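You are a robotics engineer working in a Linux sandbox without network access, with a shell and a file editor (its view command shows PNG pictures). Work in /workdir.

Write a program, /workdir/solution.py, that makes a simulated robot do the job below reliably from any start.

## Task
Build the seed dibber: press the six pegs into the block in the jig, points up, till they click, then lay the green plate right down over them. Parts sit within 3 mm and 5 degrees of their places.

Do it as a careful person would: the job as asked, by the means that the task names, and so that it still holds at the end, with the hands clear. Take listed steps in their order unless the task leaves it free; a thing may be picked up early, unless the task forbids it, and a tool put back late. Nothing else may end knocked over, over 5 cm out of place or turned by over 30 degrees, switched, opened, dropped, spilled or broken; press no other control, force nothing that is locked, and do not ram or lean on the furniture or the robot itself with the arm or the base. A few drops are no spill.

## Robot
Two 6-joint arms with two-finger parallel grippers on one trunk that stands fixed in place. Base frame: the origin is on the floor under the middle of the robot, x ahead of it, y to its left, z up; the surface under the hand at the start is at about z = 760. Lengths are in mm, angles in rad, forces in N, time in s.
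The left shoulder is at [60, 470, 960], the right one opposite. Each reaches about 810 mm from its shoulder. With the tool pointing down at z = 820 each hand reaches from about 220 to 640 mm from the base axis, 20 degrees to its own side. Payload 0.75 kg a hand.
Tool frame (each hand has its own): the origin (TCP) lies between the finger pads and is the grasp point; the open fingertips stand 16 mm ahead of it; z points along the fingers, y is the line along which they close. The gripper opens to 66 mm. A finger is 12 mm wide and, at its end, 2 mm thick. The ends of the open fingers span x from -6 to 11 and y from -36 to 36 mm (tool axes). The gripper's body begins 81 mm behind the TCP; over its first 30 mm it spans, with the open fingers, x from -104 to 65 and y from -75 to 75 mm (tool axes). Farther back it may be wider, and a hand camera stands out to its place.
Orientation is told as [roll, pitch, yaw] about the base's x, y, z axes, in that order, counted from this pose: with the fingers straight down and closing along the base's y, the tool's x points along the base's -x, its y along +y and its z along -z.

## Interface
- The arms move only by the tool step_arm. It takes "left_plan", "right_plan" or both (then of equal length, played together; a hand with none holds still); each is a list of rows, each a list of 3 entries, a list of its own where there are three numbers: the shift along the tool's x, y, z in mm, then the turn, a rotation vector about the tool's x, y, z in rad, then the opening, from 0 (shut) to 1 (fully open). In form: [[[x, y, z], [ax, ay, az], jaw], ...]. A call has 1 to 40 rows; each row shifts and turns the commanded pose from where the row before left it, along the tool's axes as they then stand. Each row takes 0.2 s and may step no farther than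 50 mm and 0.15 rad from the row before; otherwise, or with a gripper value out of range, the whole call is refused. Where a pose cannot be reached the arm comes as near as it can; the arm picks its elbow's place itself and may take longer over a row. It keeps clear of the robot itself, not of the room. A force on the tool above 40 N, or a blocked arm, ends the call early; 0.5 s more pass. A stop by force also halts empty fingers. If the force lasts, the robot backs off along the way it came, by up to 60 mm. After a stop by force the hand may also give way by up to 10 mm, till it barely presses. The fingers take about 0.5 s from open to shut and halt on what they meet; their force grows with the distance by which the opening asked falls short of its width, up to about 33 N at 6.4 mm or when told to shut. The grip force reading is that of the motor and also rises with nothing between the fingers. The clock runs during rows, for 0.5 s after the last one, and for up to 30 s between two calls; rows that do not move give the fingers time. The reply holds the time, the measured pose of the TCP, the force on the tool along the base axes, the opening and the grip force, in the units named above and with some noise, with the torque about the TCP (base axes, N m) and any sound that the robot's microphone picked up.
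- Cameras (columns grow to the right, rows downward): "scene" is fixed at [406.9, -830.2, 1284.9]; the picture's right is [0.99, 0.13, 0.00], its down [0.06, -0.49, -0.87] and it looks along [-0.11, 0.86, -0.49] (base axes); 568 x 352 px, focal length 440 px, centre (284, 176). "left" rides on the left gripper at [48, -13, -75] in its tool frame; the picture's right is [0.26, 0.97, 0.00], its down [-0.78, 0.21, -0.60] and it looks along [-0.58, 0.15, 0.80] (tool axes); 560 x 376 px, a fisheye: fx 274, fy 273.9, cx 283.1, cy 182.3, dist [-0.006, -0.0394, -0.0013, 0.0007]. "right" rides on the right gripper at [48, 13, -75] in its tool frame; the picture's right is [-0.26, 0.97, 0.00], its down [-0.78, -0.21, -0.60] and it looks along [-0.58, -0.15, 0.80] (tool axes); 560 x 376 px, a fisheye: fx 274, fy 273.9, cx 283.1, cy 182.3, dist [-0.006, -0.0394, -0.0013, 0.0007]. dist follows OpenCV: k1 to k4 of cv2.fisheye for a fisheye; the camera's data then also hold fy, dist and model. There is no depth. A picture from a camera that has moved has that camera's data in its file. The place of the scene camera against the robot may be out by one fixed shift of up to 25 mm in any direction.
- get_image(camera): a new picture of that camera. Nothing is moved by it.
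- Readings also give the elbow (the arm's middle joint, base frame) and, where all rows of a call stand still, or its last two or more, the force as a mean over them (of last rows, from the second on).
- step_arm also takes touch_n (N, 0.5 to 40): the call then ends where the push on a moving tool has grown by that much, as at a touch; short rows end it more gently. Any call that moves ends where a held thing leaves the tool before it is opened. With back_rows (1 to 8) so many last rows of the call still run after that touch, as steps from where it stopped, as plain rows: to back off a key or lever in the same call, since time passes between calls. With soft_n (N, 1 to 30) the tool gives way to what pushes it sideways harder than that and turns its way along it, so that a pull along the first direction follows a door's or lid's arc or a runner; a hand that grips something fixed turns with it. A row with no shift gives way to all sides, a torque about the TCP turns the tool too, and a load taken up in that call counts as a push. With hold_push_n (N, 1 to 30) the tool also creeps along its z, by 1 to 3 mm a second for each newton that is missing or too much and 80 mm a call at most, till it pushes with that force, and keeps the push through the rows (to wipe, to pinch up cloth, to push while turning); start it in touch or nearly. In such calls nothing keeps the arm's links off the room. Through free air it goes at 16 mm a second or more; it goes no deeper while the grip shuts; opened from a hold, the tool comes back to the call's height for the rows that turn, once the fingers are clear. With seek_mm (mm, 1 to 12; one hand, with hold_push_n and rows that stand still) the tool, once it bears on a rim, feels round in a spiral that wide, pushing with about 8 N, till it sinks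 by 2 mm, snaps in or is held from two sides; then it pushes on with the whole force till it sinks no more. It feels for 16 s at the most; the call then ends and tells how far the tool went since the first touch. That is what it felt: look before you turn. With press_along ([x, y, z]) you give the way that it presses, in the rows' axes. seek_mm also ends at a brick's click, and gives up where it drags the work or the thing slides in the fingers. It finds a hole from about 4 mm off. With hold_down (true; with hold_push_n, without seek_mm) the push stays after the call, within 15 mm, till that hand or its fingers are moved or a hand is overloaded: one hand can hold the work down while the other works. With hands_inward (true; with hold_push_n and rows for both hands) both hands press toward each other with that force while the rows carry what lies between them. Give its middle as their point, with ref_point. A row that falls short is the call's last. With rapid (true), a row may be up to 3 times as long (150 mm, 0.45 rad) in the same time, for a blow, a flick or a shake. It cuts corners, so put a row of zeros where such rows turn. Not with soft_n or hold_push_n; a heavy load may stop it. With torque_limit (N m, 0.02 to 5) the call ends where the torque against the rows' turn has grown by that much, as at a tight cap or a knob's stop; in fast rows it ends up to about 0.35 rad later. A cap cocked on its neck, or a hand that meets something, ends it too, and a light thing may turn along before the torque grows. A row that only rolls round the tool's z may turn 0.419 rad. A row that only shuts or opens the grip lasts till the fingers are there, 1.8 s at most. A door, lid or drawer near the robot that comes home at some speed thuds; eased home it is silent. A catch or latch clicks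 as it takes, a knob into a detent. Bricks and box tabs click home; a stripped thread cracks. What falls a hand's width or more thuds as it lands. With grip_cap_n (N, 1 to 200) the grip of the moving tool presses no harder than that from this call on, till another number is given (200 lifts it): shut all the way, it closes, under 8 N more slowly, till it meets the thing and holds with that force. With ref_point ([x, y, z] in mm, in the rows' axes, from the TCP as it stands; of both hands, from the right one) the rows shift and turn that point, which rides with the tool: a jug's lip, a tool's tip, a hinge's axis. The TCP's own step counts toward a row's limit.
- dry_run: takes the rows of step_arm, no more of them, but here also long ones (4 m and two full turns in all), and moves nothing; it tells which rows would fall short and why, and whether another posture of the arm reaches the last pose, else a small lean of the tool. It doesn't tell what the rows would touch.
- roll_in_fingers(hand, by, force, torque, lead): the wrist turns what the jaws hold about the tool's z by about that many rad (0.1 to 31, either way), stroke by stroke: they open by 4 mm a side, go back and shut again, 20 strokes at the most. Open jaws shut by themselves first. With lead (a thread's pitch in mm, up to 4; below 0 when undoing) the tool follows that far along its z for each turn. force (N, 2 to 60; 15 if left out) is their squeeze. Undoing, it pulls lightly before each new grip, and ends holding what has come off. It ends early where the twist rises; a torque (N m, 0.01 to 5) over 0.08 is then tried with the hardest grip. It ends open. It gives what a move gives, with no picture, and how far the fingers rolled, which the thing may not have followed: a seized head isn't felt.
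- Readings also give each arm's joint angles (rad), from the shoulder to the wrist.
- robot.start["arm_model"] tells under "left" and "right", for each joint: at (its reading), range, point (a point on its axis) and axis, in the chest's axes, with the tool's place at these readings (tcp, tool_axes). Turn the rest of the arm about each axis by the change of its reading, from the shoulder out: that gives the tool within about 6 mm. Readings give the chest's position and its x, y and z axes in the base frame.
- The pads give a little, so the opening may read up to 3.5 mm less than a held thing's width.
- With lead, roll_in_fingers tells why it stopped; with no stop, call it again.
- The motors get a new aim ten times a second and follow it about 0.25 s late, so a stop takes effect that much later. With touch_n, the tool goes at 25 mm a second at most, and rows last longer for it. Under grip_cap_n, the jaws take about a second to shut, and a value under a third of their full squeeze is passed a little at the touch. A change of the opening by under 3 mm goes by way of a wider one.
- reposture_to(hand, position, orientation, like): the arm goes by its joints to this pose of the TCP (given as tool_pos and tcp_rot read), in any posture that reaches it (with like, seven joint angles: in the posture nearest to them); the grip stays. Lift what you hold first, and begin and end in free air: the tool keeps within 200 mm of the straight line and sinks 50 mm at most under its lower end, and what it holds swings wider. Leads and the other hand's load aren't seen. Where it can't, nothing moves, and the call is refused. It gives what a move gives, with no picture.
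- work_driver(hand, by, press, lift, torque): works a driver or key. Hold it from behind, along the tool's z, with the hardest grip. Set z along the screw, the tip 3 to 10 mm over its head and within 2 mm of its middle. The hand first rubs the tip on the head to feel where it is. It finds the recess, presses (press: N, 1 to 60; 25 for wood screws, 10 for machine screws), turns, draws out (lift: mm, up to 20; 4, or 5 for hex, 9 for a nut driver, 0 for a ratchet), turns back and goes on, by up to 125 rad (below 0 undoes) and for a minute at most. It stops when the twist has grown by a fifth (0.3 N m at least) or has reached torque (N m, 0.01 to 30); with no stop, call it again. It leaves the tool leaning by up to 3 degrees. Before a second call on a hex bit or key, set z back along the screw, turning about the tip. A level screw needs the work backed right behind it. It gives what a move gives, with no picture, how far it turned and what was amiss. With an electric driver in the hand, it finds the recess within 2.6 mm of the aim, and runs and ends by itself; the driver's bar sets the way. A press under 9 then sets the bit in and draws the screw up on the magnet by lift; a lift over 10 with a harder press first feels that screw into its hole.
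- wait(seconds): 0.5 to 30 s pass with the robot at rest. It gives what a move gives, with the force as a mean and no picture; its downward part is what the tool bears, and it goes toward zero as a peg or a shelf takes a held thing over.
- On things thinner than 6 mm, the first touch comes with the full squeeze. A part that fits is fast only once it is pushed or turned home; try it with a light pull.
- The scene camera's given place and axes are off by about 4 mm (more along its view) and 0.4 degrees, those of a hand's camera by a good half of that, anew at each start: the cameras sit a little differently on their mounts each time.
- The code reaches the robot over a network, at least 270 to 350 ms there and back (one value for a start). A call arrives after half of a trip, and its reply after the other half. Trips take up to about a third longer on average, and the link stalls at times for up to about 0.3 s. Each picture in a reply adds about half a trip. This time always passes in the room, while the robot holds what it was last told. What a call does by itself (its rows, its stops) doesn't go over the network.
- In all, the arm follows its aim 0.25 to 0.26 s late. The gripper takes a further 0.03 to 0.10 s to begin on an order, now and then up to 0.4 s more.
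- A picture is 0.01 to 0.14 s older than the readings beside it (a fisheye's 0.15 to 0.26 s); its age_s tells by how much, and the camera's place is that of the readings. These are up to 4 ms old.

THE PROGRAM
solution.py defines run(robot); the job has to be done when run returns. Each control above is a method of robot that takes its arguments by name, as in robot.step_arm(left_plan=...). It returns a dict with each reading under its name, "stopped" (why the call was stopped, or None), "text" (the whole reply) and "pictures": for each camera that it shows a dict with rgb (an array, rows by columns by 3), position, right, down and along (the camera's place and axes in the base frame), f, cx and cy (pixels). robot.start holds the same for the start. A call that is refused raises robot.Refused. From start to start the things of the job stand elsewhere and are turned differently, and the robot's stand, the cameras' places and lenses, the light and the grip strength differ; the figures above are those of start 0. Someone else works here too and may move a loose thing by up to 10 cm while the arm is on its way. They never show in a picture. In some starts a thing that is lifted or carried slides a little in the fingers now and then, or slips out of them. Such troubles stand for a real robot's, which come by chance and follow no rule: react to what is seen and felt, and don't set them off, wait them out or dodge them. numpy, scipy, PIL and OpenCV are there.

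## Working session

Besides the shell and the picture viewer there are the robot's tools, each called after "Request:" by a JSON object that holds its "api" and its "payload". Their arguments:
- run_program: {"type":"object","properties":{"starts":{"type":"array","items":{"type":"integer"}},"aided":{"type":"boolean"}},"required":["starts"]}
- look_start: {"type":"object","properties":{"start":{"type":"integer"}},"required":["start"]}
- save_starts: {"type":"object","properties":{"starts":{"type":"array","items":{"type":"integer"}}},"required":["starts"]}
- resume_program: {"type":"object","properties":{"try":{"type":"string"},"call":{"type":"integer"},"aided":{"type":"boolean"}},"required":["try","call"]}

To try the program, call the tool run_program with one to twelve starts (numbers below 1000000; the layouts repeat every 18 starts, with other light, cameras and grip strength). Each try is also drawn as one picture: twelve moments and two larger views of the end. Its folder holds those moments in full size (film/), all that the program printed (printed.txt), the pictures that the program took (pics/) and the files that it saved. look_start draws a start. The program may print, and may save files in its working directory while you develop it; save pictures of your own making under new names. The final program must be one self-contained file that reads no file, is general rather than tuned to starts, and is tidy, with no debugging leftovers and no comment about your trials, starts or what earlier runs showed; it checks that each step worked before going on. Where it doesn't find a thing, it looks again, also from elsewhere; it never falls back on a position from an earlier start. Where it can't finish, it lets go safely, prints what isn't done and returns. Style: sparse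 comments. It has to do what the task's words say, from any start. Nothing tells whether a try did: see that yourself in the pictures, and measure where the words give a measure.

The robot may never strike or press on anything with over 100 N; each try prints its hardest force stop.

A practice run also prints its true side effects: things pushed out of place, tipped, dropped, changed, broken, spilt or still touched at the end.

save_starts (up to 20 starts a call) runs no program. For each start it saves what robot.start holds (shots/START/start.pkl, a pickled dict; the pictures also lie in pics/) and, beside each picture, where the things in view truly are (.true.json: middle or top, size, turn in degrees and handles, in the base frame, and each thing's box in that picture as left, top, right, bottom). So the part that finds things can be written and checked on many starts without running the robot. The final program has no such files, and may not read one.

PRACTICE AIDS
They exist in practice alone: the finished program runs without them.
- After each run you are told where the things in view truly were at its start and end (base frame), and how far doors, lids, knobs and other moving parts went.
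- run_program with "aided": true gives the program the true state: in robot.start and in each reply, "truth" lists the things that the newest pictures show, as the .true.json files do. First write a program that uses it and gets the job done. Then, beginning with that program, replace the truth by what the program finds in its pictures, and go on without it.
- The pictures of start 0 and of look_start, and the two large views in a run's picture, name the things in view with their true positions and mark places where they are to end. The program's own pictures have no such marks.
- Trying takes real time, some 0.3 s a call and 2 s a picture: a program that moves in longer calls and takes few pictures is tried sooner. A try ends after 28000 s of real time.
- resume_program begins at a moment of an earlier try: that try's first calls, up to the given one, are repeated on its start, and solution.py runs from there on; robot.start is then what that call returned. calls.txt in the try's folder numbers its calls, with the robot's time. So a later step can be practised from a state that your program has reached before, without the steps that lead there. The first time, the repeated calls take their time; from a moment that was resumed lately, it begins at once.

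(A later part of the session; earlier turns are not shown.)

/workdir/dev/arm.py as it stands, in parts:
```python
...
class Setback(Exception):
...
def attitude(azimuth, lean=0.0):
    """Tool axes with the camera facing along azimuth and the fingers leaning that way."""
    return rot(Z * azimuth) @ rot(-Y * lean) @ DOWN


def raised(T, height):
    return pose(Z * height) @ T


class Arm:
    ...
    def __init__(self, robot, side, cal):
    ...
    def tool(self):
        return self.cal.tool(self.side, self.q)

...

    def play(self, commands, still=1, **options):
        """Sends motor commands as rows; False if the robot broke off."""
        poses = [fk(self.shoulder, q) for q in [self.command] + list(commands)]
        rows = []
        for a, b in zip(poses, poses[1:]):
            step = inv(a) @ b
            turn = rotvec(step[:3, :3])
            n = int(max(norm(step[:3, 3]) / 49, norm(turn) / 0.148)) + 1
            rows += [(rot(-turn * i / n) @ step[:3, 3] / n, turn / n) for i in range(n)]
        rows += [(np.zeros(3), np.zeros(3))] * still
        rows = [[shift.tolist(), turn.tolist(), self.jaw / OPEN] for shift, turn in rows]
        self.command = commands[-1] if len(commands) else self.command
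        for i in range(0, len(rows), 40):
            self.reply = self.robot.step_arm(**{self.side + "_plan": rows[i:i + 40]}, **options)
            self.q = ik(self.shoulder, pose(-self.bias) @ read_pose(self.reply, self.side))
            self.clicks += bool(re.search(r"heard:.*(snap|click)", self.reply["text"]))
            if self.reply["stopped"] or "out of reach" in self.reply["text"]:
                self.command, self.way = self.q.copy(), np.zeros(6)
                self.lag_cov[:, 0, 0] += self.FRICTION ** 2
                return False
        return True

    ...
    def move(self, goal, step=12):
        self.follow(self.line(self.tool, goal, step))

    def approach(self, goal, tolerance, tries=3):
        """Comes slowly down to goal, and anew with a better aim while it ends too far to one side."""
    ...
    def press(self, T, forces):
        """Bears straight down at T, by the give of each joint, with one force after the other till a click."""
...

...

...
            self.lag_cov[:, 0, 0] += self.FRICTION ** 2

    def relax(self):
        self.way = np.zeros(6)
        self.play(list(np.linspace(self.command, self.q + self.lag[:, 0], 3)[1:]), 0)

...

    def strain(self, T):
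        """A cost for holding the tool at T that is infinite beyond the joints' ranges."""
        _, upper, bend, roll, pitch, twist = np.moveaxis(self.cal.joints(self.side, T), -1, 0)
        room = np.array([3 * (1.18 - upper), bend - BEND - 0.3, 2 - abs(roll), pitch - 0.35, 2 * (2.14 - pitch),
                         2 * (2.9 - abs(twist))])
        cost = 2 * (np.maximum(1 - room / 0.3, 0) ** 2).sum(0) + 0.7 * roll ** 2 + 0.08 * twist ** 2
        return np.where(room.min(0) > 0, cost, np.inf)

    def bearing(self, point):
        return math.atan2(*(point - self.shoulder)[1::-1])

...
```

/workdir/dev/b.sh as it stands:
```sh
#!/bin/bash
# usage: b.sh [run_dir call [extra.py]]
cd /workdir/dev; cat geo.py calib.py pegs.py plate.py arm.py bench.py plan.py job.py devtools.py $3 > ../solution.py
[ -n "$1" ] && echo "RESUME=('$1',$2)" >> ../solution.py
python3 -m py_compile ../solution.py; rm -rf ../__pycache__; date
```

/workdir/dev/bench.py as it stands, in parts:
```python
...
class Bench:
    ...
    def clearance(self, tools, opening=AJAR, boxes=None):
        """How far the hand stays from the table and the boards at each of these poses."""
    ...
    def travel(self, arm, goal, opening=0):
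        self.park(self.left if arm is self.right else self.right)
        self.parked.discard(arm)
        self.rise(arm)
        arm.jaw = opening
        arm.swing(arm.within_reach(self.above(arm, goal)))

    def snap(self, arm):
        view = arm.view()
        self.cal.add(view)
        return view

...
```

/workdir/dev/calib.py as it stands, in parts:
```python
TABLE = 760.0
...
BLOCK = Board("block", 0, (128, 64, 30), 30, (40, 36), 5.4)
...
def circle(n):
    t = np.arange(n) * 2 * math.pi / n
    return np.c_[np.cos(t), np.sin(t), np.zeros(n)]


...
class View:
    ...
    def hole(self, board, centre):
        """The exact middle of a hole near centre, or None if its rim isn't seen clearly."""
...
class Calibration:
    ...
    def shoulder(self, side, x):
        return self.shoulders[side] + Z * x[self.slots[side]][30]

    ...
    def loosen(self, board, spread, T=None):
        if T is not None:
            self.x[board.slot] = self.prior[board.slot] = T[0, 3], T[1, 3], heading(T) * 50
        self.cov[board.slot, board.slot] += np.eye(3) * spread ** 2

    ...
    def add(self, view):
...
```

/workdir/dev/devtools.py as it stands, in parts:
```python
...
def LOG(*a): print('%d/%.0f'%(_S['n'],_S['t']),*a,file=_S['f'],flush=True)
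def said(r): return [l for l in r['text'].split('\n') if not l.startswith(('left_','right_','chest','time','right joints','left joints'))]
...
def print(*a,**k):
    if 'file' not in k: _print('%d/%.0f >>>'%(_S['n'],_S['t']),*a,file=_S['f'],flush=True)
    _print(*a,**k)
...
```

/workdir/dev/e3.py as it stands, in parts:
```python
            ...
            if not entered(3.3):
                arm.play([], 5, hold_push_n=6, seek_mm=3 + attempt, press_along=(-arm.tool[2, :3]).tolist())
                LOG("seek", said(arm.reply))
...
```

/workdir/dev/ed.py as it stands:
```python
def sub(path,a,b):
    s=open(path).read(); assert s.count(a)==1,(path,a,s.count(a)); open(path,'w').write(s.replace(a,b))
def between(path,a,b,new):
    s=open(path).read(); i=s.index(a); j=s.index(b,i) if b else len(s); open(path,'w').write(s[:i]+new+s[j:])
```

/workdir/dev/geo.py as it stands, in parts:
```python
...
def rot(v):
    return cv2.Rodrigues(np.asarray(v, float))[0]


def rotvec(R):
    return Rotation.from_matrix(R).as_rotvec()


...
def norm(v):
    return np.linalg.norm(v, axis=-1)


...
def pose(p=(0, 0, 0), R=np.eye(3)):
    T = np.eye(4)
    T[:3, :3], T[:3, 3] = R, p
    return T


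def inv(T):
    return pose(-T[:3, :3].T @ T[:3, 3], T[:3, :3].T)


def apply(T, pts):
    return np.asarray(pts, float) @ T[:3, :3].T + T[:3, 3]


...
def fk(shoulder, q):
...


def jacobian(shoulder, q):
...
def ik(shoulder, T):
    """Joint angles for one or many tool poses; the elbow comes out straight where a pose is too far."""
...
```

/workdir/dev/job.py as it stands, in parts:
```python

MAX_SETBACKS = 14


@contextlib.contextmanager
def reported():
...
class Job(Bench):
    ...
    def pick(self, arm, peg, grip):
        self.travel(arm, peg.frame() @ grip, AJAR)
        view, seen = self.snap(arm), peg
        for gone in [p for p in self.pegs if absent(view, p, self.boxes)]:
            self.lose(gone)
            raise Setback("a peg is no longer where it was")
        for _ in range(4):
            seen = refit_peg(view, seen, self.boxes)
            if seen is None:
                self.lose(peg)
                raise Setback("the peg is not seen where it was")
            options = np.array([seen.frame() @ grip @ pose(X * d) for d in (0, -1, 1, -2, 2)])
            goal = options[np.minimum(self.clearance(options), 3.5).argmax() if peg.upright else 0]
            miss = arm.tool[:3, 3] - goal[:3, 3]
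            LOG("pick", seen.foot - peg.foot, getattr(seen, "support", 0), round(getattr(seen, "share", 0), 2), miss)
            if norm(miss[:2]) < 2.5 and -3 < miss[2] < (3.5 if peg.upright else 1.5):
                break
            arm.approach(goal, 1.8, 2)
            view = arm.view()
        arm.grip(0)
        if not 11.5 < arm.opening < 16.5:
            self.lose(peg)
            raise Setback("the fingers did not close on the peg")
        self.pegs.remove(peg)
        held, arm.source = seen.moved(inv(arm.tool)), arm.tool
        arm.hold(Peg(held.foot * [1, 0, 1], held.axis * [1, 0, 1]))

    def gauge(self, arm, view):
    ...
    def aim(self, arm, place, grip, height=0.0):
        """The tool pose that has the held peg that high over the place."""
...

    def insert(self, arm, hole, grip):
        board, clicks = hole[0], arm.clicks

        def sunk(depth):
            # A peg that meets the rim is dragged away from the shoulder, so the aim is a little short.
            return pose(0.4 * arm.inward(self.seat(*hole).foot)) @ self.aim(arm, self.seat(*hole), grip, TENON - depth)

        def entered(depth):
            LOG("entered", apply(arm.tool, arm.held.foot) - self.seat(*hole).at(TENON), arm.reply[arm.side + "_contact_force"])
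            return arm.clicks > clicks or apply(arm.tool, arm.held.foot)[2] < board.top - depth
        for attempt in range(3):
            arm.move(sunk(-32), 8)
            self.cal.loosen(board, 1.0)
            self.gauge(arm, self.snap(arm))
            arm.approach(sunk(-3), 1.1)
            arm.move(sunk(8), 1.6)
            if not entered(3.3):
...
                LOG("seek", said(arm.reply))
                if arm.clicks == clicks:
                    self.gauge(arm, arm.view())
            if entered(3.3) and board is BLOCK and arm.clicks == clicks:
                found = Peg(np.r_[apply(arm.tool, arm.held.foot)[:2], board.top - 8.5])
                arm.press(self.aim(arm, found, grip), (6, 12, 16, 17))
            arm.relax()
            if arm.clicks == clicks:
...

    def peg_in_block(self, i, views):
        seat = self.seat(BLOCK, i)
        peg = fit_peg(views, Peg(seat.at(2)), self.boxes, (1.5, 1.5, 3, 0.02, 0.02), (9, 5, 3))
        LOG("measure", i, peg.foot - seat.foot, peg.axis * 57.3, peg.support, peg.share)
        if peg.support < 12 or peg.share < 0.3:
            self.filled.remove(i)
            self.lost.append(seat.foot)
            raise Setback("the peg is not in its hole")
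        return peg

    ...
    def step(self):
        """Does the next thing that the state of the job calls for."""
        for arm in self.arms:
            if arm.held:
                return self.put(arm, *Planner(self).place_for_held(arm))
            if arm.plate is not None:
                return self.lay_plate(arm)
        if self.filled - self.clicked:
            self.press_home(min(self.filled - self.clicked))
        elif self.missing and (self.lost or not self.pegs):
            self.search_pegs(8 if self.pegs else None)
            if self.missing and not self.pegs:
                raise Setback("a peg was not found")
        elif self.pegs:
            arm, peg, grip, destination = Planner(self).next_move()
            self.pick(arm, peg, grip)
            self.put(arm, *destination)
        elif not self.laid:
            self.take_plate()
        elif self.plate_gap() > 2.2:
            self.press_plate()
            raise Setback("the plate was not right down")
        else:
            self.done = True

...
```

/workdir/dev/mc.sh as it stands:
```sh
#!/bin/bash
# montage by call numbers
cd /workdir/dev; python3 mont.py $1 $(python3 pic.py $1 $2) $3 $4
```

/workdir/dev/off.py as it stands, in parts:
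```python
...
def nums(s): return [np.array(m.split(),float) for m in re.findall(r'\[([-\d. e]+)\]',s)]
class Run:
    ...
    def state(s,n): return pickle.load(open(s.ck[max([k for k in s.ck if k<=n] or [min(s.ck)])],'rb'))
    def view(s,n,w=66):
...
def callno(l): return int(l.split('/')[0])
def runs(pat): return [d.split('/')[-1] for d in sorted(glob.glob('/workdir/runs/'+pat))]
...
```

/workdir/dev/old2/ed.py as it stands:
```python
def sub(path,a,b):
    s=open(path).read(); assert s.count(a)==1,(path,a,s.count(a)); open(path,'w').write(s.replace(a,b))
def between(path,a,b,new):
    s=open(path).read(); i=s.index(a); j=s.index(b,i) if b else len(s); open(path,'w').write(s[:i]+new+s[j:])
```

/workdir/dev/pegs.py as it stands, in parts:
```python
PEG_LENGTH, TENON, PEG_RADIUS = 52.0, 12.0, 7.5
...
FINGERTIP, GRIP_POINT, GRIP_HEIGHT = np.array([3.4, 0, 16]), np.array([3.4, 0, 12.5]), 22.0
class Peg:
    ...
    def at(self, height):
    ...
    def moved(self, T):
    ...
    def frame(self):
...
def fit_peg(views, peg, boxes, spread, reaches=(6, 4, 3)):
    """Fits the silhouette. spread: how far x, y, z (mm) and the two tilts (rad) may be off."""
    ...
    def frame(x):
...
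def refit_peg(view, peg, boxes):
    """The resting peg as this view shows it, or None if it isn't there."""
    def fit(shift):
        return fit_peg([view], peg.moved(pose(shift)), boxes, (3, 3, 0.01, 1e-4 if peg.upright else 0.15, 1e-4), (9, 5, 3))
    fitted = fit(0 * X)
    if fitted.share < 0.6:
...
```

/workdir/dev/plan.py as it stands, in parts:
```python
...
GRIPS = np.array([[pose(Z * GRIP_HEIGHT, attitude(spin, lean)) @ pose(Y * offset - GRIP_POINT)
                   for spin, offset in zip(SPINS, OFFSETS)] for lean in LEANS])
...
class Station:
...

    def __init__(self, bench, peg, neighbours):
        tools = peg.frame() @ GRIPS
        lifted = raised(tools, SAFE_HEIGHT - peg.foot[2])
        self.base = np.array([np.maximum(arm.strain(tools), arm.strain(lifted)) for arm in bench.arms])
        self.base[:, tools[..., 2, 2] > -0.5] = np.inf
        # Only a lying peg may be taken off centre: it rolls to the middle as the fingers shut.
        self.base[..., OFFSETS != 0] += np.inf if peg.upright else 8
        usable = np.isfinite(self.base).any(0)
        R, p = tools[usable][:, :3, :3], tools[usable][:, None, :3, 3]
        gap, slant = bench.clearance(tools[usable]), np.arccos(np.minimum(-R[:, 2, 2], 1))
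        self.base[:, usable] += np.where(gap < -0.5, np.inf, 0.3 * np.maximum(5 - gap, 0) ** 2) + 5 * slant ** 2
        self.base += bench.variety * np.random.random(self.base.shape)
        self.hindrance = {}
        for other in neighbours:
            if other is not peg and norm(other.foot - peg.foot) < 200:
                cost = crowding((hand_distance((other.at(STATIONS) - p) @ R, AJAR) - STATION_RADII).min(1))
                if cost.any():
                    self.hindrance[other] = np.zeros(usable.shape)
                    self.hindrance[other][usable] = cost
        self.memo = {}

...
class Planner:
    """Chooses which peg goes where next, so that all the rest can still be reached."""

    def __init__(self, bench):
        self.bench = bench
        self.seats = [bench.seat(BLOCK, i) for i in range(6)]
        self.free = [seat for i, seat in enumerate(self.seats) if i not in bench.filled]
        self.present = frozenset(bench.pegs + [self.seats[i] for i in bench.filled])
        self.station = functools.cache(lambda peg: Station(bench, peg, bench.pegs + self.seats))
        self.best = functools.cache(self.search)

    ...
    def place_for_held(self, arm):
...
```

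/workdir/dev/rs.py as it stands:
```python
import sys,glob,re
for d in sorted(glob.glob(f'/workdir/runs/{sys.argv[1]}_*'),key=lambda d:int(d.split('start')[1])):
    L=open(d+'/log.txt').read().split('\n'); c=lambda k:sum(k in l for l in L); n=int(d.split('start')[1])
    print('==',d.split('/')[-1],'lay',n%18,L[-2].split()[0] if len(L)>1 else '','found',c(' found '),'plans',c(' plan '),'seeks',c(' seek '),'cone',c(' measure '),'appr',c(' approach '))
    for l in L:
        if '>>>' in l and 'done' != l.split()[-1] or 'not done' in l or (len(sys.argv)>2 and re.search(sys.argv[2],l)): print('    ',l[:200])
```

```bash
cd /workdir/dev && cat > e4.py <<'E'
exec(open('ed.py').read())
sub('arm.py','''    def relax(self):''','''    def pull(self):
        """How far each motor's command leads it, going by the torque that the readings are reckoned from."""
        wrench = np.r_[self.reply[self.side + "_contact_force"], np.multiply(self.reply[self.side + "_wrist_torque"], 1000)]
        return self.lag[:, 0] - wrench @ jacobian(self.shoulder, self.q) / self.STIFFNESS

    def seek(self, width):
        if self.play([], 5, hold_push_n=6, seek_mm=width, press_along=(-self.tool[2, :3]).tolist()):
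            # Without a stop, the commanded place stays wherever the search has left it.
            place = fk(self.shoulder, self.q + self.pull())[:3, 3]
            LOG("crept", place - fk(self.shoulder, self.command)[:3, 3])
            self.command = ik(self.shoulder, pose(place, fk(self.shoulder, self.command)[:3, :3]))
            self.lag_cov[:, 0, 0] += self.FRICTION ** 2

    def relax(self):''')
sub('job.py','arm.play([], 5, hold_push_n=6, seek_mm=3 + attempt, press_along=(-arm.tool[2, :3]).tolist())','arm.seek(3 + attempt)')
E
python3 e4.py; cat > exp8.py <<'E'
def resumed(J):
    a=J.right
    def est(tag): print('  est',tag,fk(a.shoulder,a.q+a.pull())[:3,3]-fk(a.shoulder,a.command)[:3,3],(a.command-a.q)*1000,(a.pull()-a.lag[:,0])*1000,a.lag[:,0]*1000)
    for T in (pose([370,-30,TABLE+16],attitude(0.6)),pose([400,-210,TABLE+16],attitude(-0.6,.3))):
        J.travel(a,T,0); est('swing')
        def probe(tag):
            lag,cov=a.lag.copy(),a.lag_cov.copy()
            a.move(raised(T,40),8); a.lag[:]=lag; est('up')
            a.move(raised(T,15),3); a.lag[:],a.lag_cov[:]=lag,cov; est('down')
            print(tag,a.tool[:3,3]-raised(T,15)[:3,3],rotvec(a.tool[:3,:3]@T[:3,:3].T)*1000)
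        a.approach(raised(T,15),.1,2); probe('ref')
        for k in range(2):
            a.move(raised(T,-3),1.6); est('contact')
            a.seek(3)
            print('seek',a.tool[:3,3]-T[:3,3],said(a.reply))
            a.relax(); probe('after')
E
./b.sh 020_start33 128 exp8.py
```

```text
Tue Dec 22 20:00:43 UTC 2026
```

Request:
{"api": "resume_program", "payload": {"try": "runs/020_start33", "call": 128}}

```text
start 33: the program ran to its end; ended at 468 s after 33 calls; force stops 0; side effects: none; picture: runs/022_start33/film.png
truly, at the start (base frame, mm): depth plate middle [459.0, -306.0, 783.0], turned -78.0 degrees; dibber peg middle [305.0, 142.0, 786.0], turned 157.0 degrees; dibber peg middle [425.0, 163.0, 786.0], turned -35.0 degrees; dibber peg middle [461.0, 199.0, 786.0], turned -61.0 degrees; dibber peg middle [296.0, 90.0, 786.0], turned 180.0 degrees; dibber peg middle [348.0, 124.0, 786.0], turned 167.0 degrees; dibber peg middle [507.0, 30.0, 800.0], turned -95.0 degrees; dibber block middle [465.0, -100.0, 778.0], turned -90.0 degrees; peg rack middle [467.0, 54.0, 773.0], turned -95.0 degrees; plate rest middle [459.0, -306.0, 769.0], turned -78.0 degrees; rubber stamp middle [600.0, -150.0, 799.0], turned -90.0 degrees; ink pad middle [605.0, -57.0, 766.0], turned 0.0 degrees; blunt pencil middle [630.0, -278.0, 763.0], turned -86.0 degrees; mount board card middle [615.0, 140.0, 761.0], turned -87.0 degrees; ink pad lid middle [605.0, 17.0, 762.0], turned to 180.0 degrees (shut 0.0, open 180.0); blunt pencil middle [660.0, -278.0, 763.0], turned -93.0 degrees
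truly, at the end (base frame, mm): depth plate middle [459.0, -306.0, 783.0], turned -78.0 degrees; dibber peg middle [305.0, 142.0, 786.0], turned 157.0 degrees; dibber peg middle [483.0, -60.0, 804.0], turned 176.0 degrees; dibber peg middle [330.0, 30.0, 768.0], turned 100.0 degrees; dibber peg middle [483.0, -101.0, 804.0], turned 119.0 degrees; dibber peg middle [483.0, -139.0, 805.0], turned -59.0 degrees; dibber block middle [465.0, -101.0, 778.0], turned -90.0 degrees; rubber stamp middle [600.0, -150.0, 799.0], turned -90.0 degrees; blunt pencil middle [630.0, -278.0, 763.0], turned -86.0 degrees; ink pad middle [605.0, -57.0, 766.0], turned 0.0 degrees; peg rack middle [467.0, 54.0, 773.0], turned -95.0 degrees; blunt pencil middle [660.0, -278.0, 763.0], turned -93.0 degrees; ink pad lid middle [605.0, 17.0, 762.0], turned to 180.0 degrees (shut 0.0, open 180.0); front right nail middle [730.0, -181.0, 829.0], slid to 0.0 (shut 0.0, open 20.0); shavings tray middle [650.0, -420.0, 790.0], turned -90.0 degrees; front bottom slat middle [730.0, -60.0, 813.0], turned -90.0 degrees
truly, parts that move: ink pad lid turns from 0 (shut) to 180 (open) degrees: 180 at the start, 180 to 180 on the way, 180 at the end; front left nail slides from 0 (shut) to 20 (open) mm: 0 at the start, 0 to 0 on the way, 0 at the end; sharpener crank turns from 0 (shut) to 360 (open) degrees: 0 at the start, 0 to 0 on the way, 0 at the end; front right nail slides from 0 (shut) to 20 (open) mm: 0 at the start, 0 to 0 on the way, 0 at the end
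 -0.8]
seek [-2.1  1.5  2. ] ['the right tool went since the first touch: [-3.1, 1.4, 0.0]']
  est up [ -5.6   0.9 -11.3] [-11.2 -57.1  64.9  13.3 -30.6 -10.5] [-1.2  0.1  7.1 -1.9 32.7  3. ] [ -0.4 -11.    8.3  12.5  -7.7  -0.8]
  est down [ 4.6  9.6 14.3] [-12.  -12.9  73.3  10.6 -46.1 -11. ] [-6.   3.4  2.8 -9.9  2.9 -4. ] [ -0.4 -11.    8.3  12.5  -7.7  -0.8]
after [-0.   9.7  4. ] [ 1.3 -0.6  3.8]
  est contact [ 2.1 10.4  7.2] [-12.1 -11.7  75.1  11.2 -51.2 -12.6] [-2.1 31.5 18.8 -7.4  9.2  4.8] [ -0.4 -32.4   8.3  12.5 -40.7  -0.8]
seek [0.2 7.5 2. ] ['the right tool went since the first touch: [0.1, -2.3, 0.0]']
  est up [ -7.9  -1.4 -15.4] [  -4.2   -8.7 -113.    11.6   84.9    9. ] [ 5.4 -6.8 -4.9  7.4 -4.1 -0.1] [ -0.4 -32.4   8.3  12.5 -40.7  -0.8]
  est down [1.7 7.7 8.9] [  -3.9   28.3 -101.8    7.    80.5   12.7] [  1.7  -2.1  -9.2   2.2 -30.   -3.3] [ -0.4 -32.4   8.3  12.5 -40.7  -0.8]
after [-3.9 -2.4 -6.6] [ 45.5 -28.2   9.8]
  est swing [-5.9 -5.2 -9.8] [  0.9 -22.7 -63.3  25.8  68.4 -18.6] [-0.3 -0.9  5.8  3.7 17.5 -3.4] [  2.1   0.8 -66.4  26.5  72.8 -21.2]
  est up [-3.3 -4.1 -5.8] [  6.1 -23.8 -69.3  29.9  79.3 -24.8] [ 0.4 -2.2  3.4  5.1 16.3  2.2] [  2.1 -13.  -66.4  33.3  70.9 -25.6]
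  est down [5.9 5.  9.3] [  3.9   1.9 -56.5  33.   60.2 -23.1] [  0.6   1.1  -3.1  -1.7 -13.3   2.7] [  2.1 -13.  -66.4  33.3  70.9 -25.6]
ref [ 0.4 -0.5 -1.1] [-5.3  2.  -2.3]
  est contact [10.6  6.2  6.4] [  3.8  18.8 -52.6  27.5  45.9 -13.4] [ -7.3  21.9  -2.2  -7.1 -42.7   5.1] [  2.1  -8.6 -66.4  31.7  63.5 -22.4]
seek [-6.4 -0.3  3.7] ['the right tool went since the first touch: [-8.0, -1.4, 0.0]']
  est up [-6.3 10.7 -0.4] [-21.3 -24.1 -53.6  22.4  49.  -24.2] [ 2.  -5.5 -4.  -1.9 -0.7  0.6] [  2.1  -8.6 -66.4  31.7  63.5 -22.4]
  est down [ 0.5 11.6 11. ] [-20.8   2.8 -26.4  20.4  38.6 -19. ] [-5.5  4.4  5.3 -0.8  8.  -1.2] [  2.1  -8.6 -66.4  31.7  63.5 -22.4]
after [-0.3 13.1  3.6] [ 6.5 -4.1  8.6]
  est contact [ 2.4 12.5  3.7] [-24.5   8.2 -23.5  25.3  35.5 -23.9] [-11.6  27.3  12.7   2.   -5.2  -3.3] [  2.1 -12.  -66.4  28.   45.  -26.8]
seek [-6.8 12.1  4. ] ['the right tool went since the first touch: [-7.4, -3.4, 0.0]']
  est up [-2.8  7.9 -0.6] [-14.  -16.1 -81.4  30.5  74.9 -25.6] [ 0.3 -7.  -4.9 -5.5 -1.  -3.4] [  2.1 -12.  -66.4  28.   45.  -26.8]
  est down [ 4.3 15.1 13.4] [-13.7  14.8 -72.8  36.   68.4 -26.5] [  0.4  -0.2  -6.3  -7.  -20.8  -0.6] [  2.1 -12.  -66.4  28.   45.  -26.8]
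after [ 0.4 10.   2.9] [ 24.7 -21.7  26.4]
```

```bash
cd /workdir && head -22 runs/022_start33/log.txt | cut -c1-210; grep -c "" runs/022_start33/log.txt; grep crept runs/022_start33/log.txt
```

```text
131/336 >>>   est swing [ 6.1  7.4 14.8] [-1.9 10.9 -8.4 13.2  1.2 -5.4] [ -0.2  -4.5  -9.8  -0.3 -32.8   1. ] [-2.4 -8.6 -2.9 12.1  4.  -7.7]
132/339 approach [2.5 0.1 0.1] [ 0.8 -0.1 -0.1]
133/342 approach [ 0.6 -0.6  0.1] [ 1.  -0.7  0. ]
134/344 >>>   est up [-0.6 -1.6 -9.6] [  4.4 -39.6   2.1   9.7  -1.3   2.5] [ 1.9 -8.4 -4.9  3.6 -0.8  0.8] [ -0.4 -14.2   8.3  12.5  -4.7  -0.8]
135/347 >>>   est down [ 1.3  1.5 10.9] [  2.5   8.6  15.7   9.9 -12.7   3.3] [ 1.6  4.6  3.6 -0.7  3.5 -0.1] [ -0.4 -14.2   8.3  12.5  -4.7  -0.8]
135/347 >>> ref [ 0.5 -0.4  1.5] [-0.3  1.3 -1.6]
136/350 >>>   est contact [-1.6 -9.5 -8.3] [  1.9  15.   15.8  10.1 -15.9   2.5] [ -3.   35.   19.8 -10.7   5.7  -1.3] [ -0.4 -11.    8.3  12.5  -7.7  -0.8]
137/367 said ['the right tool went since the first touch: [-3.1, 1.4, 0.0]']
137/367 crept [-3.4 -9.1  2.6]
137/367 >>> seek [-2.1  1.5  2. ] ['the right tool went since the first touch: [-3.1, 1.4, 0.0]']
139/370 >>>   est up [ -5.6   0.9 -11.3] [-11.2 -57.1  64.9  13.3 -30.6 -10.5] [-1.2  0.1  7.1 -1.9 32.7  3. ] [ -0.4 -11.    8.3  12.5  -7.7  -0.8]
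140/373 >>>   est down [ 4.6  9.6 14.3] [-12.  -12.9  73.3  10.6 -46.1 -11. ] [-6.   3.4  2.8 -9.9  2.9 -4. ] [ -0.4 -11.    8.3  12.5  -7.7  -0.8]
140/373 >>> after [-0.   9.7  4. ] [ 1.3 -0.6  3.8]
141/378 >>>   est contact [ 2.1 10.4  7.2] [-12.1 -11.7  75.1  11.2 -51.2 -12.6] [-2.1 31.5 18.8 -7.4  9.2  4.8] [ -0.4 -32.4   8.3  12.5 -40.7  -0.8]
142/395 said ['the right tool went since the first touch: [0.1, -2.3, 0.0]']
142/395 crept [ 7.9 21.  21.7]
142/395 >>> seek [0.2 7.5 2. ] ['the right tool went since the first touch: [0.1, -2.3, 0.0]']
144/398 >>>   est up [ -7.9  -1.4 -15.4] [  -4.2   -8.7 -113.    11.6   84.9    9. ] [ 5.4 -6.8 -4.9  7.4 -4.1 -0.1] [ -0.4 -32.4   8.3  12.5 -40.7  -0.8]
145/401 >>>   est down [1.7 7.7 8.9] [  -3.9   28.3 -101.8    7.    80.5   12.7] [  1.7  -2.1  -9.2   2.2 -30.   -3.3] [ -0.4 -32.4   8.3  12.5 -40.7  -0.8]
145/401 >>> after [-3.9 -2.4 -6.6] [ 45.5 -28.2   9.8]
147/407 >>>   est swing [-5.9 -5.2 -9.8] [  0.9 -22.7 -63.3  25.8  68.4 -18.6] [-0.3 -0.9  5.8  3.7 17.5 -3.4] [  2.1   0.8 -66.4  26.5  72.8 -21.2]
148/410 approach [ 0.2 -2.5 -5.8] [ 1.  -0.4 -1.3]
40
137/367 crept [-3.4 -9.1  2.6]
142/395 crept [ 7.9 21.  21.7]
153/436 crept [ -9.6 -21.   -1.1]
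158/461 crept [-5.5 -3.4  4.1]
```

```bash
cd /workdir/dev && export OMP_NUM_THREADS=1 && cat > t22.py <<'E'
exec(open('off.py').read())
LOG=lambda *a: 0
for r in runs('01[7-9]*')+runs('020*'):
    R=Run(r); peg=None
    for i,l in enumerate(R.log):
        if ' plan ' in l:
            f=nums(l)[0]; P=[Peg(*p) for p in R.state(callno(l))['pegs']]; peg=min(P,key=lambda p:norm(p.foot-f)); lean=l.split('lean ')[1].split()[0]; picks=[]
        if ' pick [' in l: picks.append(l)
        if '  held ' in l and peg is not None and not peg.upright and picks:
            g=nums(l)[0]+nums(l)[1]; v=R.view(callno(picks[-1]),28); start=Peg(peg.foot+nums(picks[-1])[0],peg.axis); s=''
            for sz in (0.01,1.0,3):
                f=fit_peg([v],start,R.boxes,(3,3,sz,.15,1e-4),(9,5,3)); f=fit_peg([v],Peg([*f.foot[:2],peg.foot[2]],f.axis),R.boxes,(3,3,sz,.15,1e-4),(9,5,3)); h=f.moved(inv(v.tool)); d=(g-h.foot)*[1,0,1]
                s+=' | dz %4.1f along %5.1f up %4.1f sup %2d %.2f'%(f.foot[2]-peg.foot[2],d@h.axis,d@v.tool[2,:3],f.support,f.share)
            print(r[:3],r[9:],callno(l),v.side[0],lean,'miss z',nums(picks[-1])[1][2],s); peg=None
E
python3 t22.py
```

```text
017 14 185 l 50.0 miss z 1.2  | dz -0.0 along  -0.0 up  0.2 sup 87 0.97 | dz -0.5 along   0.1 up  0.7 sup 89 0.98 | dz -0.5 along   0.1 up  0.7 sup 89 0.99
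017 5 82 r 60.0 miss z 0.9  | dz -0.0 along  -0.0 up  0.5 sup 87 0.91 | dz -0.6 along   0.1 up  1.2 sup 89 0.94 | dz -0.7 along   0.1 up  1.2 sup 90 0.94
017 6 110 l -50.0 miss z 1.4  | dz  0.0 along   5.3 up  7.9 sup 18 0.33 | dz  3.0 along  -1.1 up  4.9 sup 24 0.44 | dz  3.7 along  -1.9 up  4.3 sup 26 0.50
018 19 133 l -90.0 miss z -1.6  | dz -0.0 along  -0.1 up  2.3 sup 33 0.70 | dz -0.7 along   0.1 up  3.0 sup 36 0.77 | dz -0.9 along   0.2 up  3.2 sup 35 0.76
018 19 153 r -50.0 miss z -0.1  | dz  0.0 along  -0.5 up -0.0 sup 36 0.72 | dz  0.5 along  -1.3 up -0.5 sup 35 0.71 | dz  0.5 along  -1.3 up -0.5 sup 35 0.71
019 21 280 r -50.0 miss z 0.7  | dz -0.0 along  -3.7 up -1.8 sup 17 0.35 | dz -1.7 along  -2.1 up -0.2 sup 27 0.55 | dz -1.8 along  -2.0 up -0.1 sup 29 0.60
019 21 307 r -90.0 miss z 0.3  | dz -0.0 along  -0.5 up  0.6 sup 51 0.84 | dz -0.9 along   0.2 up  1.5 sup 50 0.88 | dz -1.5 along   0.7 up  2.2 sup 50 0.88
019 21 334 r 60.0 miss z -1.1  | dz -0.0 along  -1.2 up -0.4 sup 61 0.80 | dz -1.5 along  -0.8 up  1.1 sup 71 0.92 | dz -1.6 along  -0.8 up  1.2 sup 71 0.92
019 22 146 r -50.0 miss z -0.2  | dz  0.0 along  -3.6 up -1.1 sup 46 0.79 | dz  0.3 along  -4.3 up -1.4 sup 46 0.79 | dz  0.3 along  -4.4 up -1.4 sup 46 0.78
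019 25 160 r 60.0 miss z 0.7  | dz -0.0 along  -0.4 up  0.6 sup 84 0.88 | dz -1.3 along  -0.1 up  1.9 sup 94 0.98 | dz -1.4 along  -0.1 up  1.9 sup 94 0.98
019 26 167 l 60.0 miss z 0.4  | dz -0.0 along   0.0 up  1.3 sup 71 0.82 | dz -0.8 along   0.2 up  2.2 sup 74 0.85 | dz -0.9 along   0.2 up  2.2 sup 73 0.85
019 27 100 l 60.0 miss z -0.5  | dz  0.0 along  -0.1 up  0.8 sup 81 0.98 | dz  0.1 along  -0.1 up  0.7 sup 82 0.99 | dz  0.0 along  -0.1 up  0.7 sup 82 0.99
019 28 124 l 90.0 miss z -1.4  | dz -0.0 along   0.1 up -0.6 sup 65 0.89 | dz -0.7 along  -0.1 up  0.0 sup 68 0.92 | dz -0.8 along  -0.1 up  0.1 sup 67 0.91
019 28 138 l 60.0 miss z 0.4  | dz -0.0 along   0.2 up  0.4 sup 86 0.91 | dz -0.9 along   0.4 up  1.4 sup 91 0.97 | dz -1.0 along   0.4 up  1.4 sup 92 0.97
019 28 158 l -90.0 miss z -2.2  | dz -0.0 along  -0.5 up  1.7 sup 60 0.81 | dz -1.3 along   0.5 up  3.1 sup 72 0.97 | dz -1.4 along   0.5 up  3.1 sup 73 0.99
019 28 173 l 60.0 miss z 0.4  | dz -0.0 along   0.1 up -0.2 sup 80 0.83 | dz -1.3 along   0.4 up  1.1 sup 90 0.96 | dz -1.4 along   0.4 up  1.2 sup 91 0.96
019 28 191 l -90.0 miss z -0.6  | dz -0.0 along   0.2 up -0.2 sup 65 0.84 | dz -0.9 along   0.7 up  0.7 sup 76 0.97 | dz -0.9 along   0.8 up  0.7 sup 76 0.97
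019 28 206 l 60.0 miss z -0.4  | dz -0.0 along  -0.3 up -0.5 sup 82 0.87 | dz -1.6 along   0.1 up  1.1 sup 93 0.99 | dz -1.7 along   0.1 up  1.1 sup 92 0.98
020 29 151 r 60.0 miss z -0.5  | dz  0.0 along  -1.0 up -0.6 sup 96 1.00 | dz  0.3 along  -1.1 up -0.9 sup 97 1.00 | dz  0.3 along  -1.1 up -0.9 sup 97 1.00
020 30 154 l 60.0 miss z 1.2  | dz -0.0 along   0.0 up  0.1 sup 90 0.94 | dz -0.7 along   0.1 up  0.8 sup 95 0.99 | dz -0.7 along   0.1 up  0.9 sup 94 0.99
020 33 149 r -50.0 miss z 3.8  | dz  0.0 along   9.5 up  3.5 sup 23 0.56 | dz  4.5 along  -3.1 up -1.0 sup 47 0.78 | dz  4.6 along  -3.4 up -1.1 sup 48 0.80
020 34 180 l -90.0 miss z 0.3  | dz -0.0 along  -0.2 up -0.2 sup 72 0.91 | dz -0.8 along   0.3 up  0.7 sup 76 0.96 | dz -0.9 along   0.3 up  0.7 sup 75 0.95
020 34 196 l 60.0 miss z 0.2  | dz -0.0 along  -0.4 up  2.2 sup 78 0.87 | dz -1.1 along  -0.2 up  3.4 sup 82 0.94 | dz -1.2 along  -0.2 up  3.4 sup 83 0.94
```

```bash
cd /workdir/dev && export OMP_NUM_THREADS=1 && cat > e5.py <<'E'
exec(open('ed.py').read())
between('arm.py','    def pull(self):','    def relax(self):','')
sub('arm.py','def play(self, commands, still=1, **options):','def play(self, commands, still=1):')
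sub('arm.py','rows[i:i + 40]}, **options)','rows[i:i + 40]})')
sub('pegs.py','''    def fit(shift):
        return fit_peg([view], peg.moved(pose(shift)), boxes, (3, 3, 0.01, 1e-4 if peg.upright else 0.15, 1e-4), (9, 5, 3))
''','''    spread = (3, 3, 0.01, 1e-4, 1e-4) if peg.upright else (3, 3, 1, 0.15, 1e-4)

    def fit(shift):
        return fit_peg([view], peg.moved(pose(shift)), boxes, spread, (9, 5, 3))
''')
sub('job.py','''            goal = options[np.minimum(self.clearance(options), 3.5).argmax() if peg.upright else 0]
''','''            goal = options[np.minimum(self.clearance(options), 3.5).argmax()] if peg.upright else raised(options[0], 0.8)
''')
between('job.py','    def insert(','    def peg_in_block','''    def find_hole(self, arm, hole, grip):
        """Sets the peg down lightly at one aim after the other, till it sinks in."""
        board, clicks = hole[0], arm.clicks

        def sunk(depth):
            seat = self.seat(*hole)
            return pose(rot(Z * arm.bearing(seat.foot)) @ offset) @ self.aim(arm, seat, grip, TENON - depth)
        for attempt, offset in enumerate(AIMS):
            if attempt % 3 == 0:
                arm.move(sunk(-32), 8)
                self.cal.loosen(board, 1.0)
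                self.gauge(arm, self.snap(arm))
            if self.clearance(sunk(6)[None])[0] < -0.5:
                raise Setback("the peg has slid too far in the fingers")
            arm.approach(sunk(-3), 1.1)
            arm.move(sunk(8), 1.6)
            LOG("entered", apply(arm.tool, arm.held.foot) - self.seat(*hole).at(TENON), arm.reply[arm.side + "_contact_force"], attempt)
            if arm.depth_in(board) < 3.8:
                arm.press(sunk(arm.depth_in(board) + 1), (4, 7))
                if arm.clicks == clicks:
                    self.gauge(arm, arm.view())
                LOG("nudged", apply(arm.tool, arm.held.foot) - self.seat(*hole).at(TENON))
            if arm.clicks > clicks or arm.depth_in(board) > 3.8:
                return
        raise Setback("the peg did not find its hole")

    def insert(self, arm, hole, grip):
        (board, i), clicks = hole, arm.clicks
        self.find_hole(arm, hole, grip)
        if board is BLOCK:
            if arm.clicks == clicks:
                found = Peg(np.r_[apply(arm.tool, arm.held.foot)[:2], BLOCK.top - 8.5])
                arm.press(self.aim(arm, found, grip), (6, 12, 16, 17))
            if arm.clicks > clicks:
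                self.clicked.add(i)
            else:
                arm.relax()
                self.gauge(arm, arm.view())
                if arm.depth_in(BLOCK) < 4:
                    raise Setback("the peg did not go into its hole")
            self.filled.add(i)

''')
sub('job.py','MAX_SETBACKS = 14\n','''MAX_SETBACKS = 14
# Aims round a hole, x away from the shoulder. They fall a little short, as pressing drags the peg outward.
AIMS = np.vstack([0 * X, -1.8 * circle(6)[[0, 2, 4, 3, 1, 5]], -3.3 * circle(8)]) - 0.4 * X
''')
sub('arm.py','''    def strain(self, T):''','''    def depth_in(self, board):
        return board.top - apply(self.tool, self.held.foot)[2]

    def strain(self, T):''')
sub('plan.py','''    def __init__(self, bench, peg, neighbours):
        tools = peg.frame() @ GRIPS
''','''    def __init__(self, bench, peg, neighbours, slide):
        tools = peg.frame() @ GRIPS @ pose(-slide)
''')
sub('plan.py','''    def __init__(self, bench):
        self.bench = bench
''','''    def __init__(self, bench, held=None):
        self.bench = bench
        slide = held.at(GRIP_HEIGHT) - GRIP_POINT if held else np.zeros(3)
''')
sub('plan.py','bench.pegs + self.seats))','bench.pegs + self.seats, slide))')
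sub('job.py','Planner(self).place_for_held(arm)','Planner(self, arm.held).place_for_held(arm)')
sub('rs.py',"'seeks',c(' seek ')","'nudges',c(' nudged ')")
E
python3 e5.py && ./b.sh; dev=1; ./mc.sh 020_start33 $(grep get_image ../runs/020_start33/calls.txt | head -6 | cut -d' ' -f1 | paste -sd,) ; python3 rs.py 020 | grep ==; for d in ../runs/01[7-9]* ../runs/020*; do echo -n "$(head -1 $d/log.txt | cut -d/ -f1) "; done
```

```text
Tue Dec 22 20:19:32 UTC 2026
== 020_start27 lay 9 237/574 found 8 plans 8 nudges 0 cone 0 appr 33
== 020_start29 lay 11 228/510 found 8 plans 8 nudges 0 cone 0 appr 25
== 020_start30 lay 12 252/555 found 7 plans 7 nudges 0 cone 0 appr 33
== 020_start31 lay 13 233/505 found 7 plans 7 nudges 0 cone 0 appr 28
== 020_start33 lay 15 330/927 found 8 plans 6 nudges 0 cone 0 appr 59
== 020_start34 lay 16 273/597 found 8 plans 9 nudges 0 cone 1 appr 37
29 26 26 26 26 26 26 26 26 26 26 26 26 26 26 26 39 29 26 26 26 26 29 26 51 26 
```

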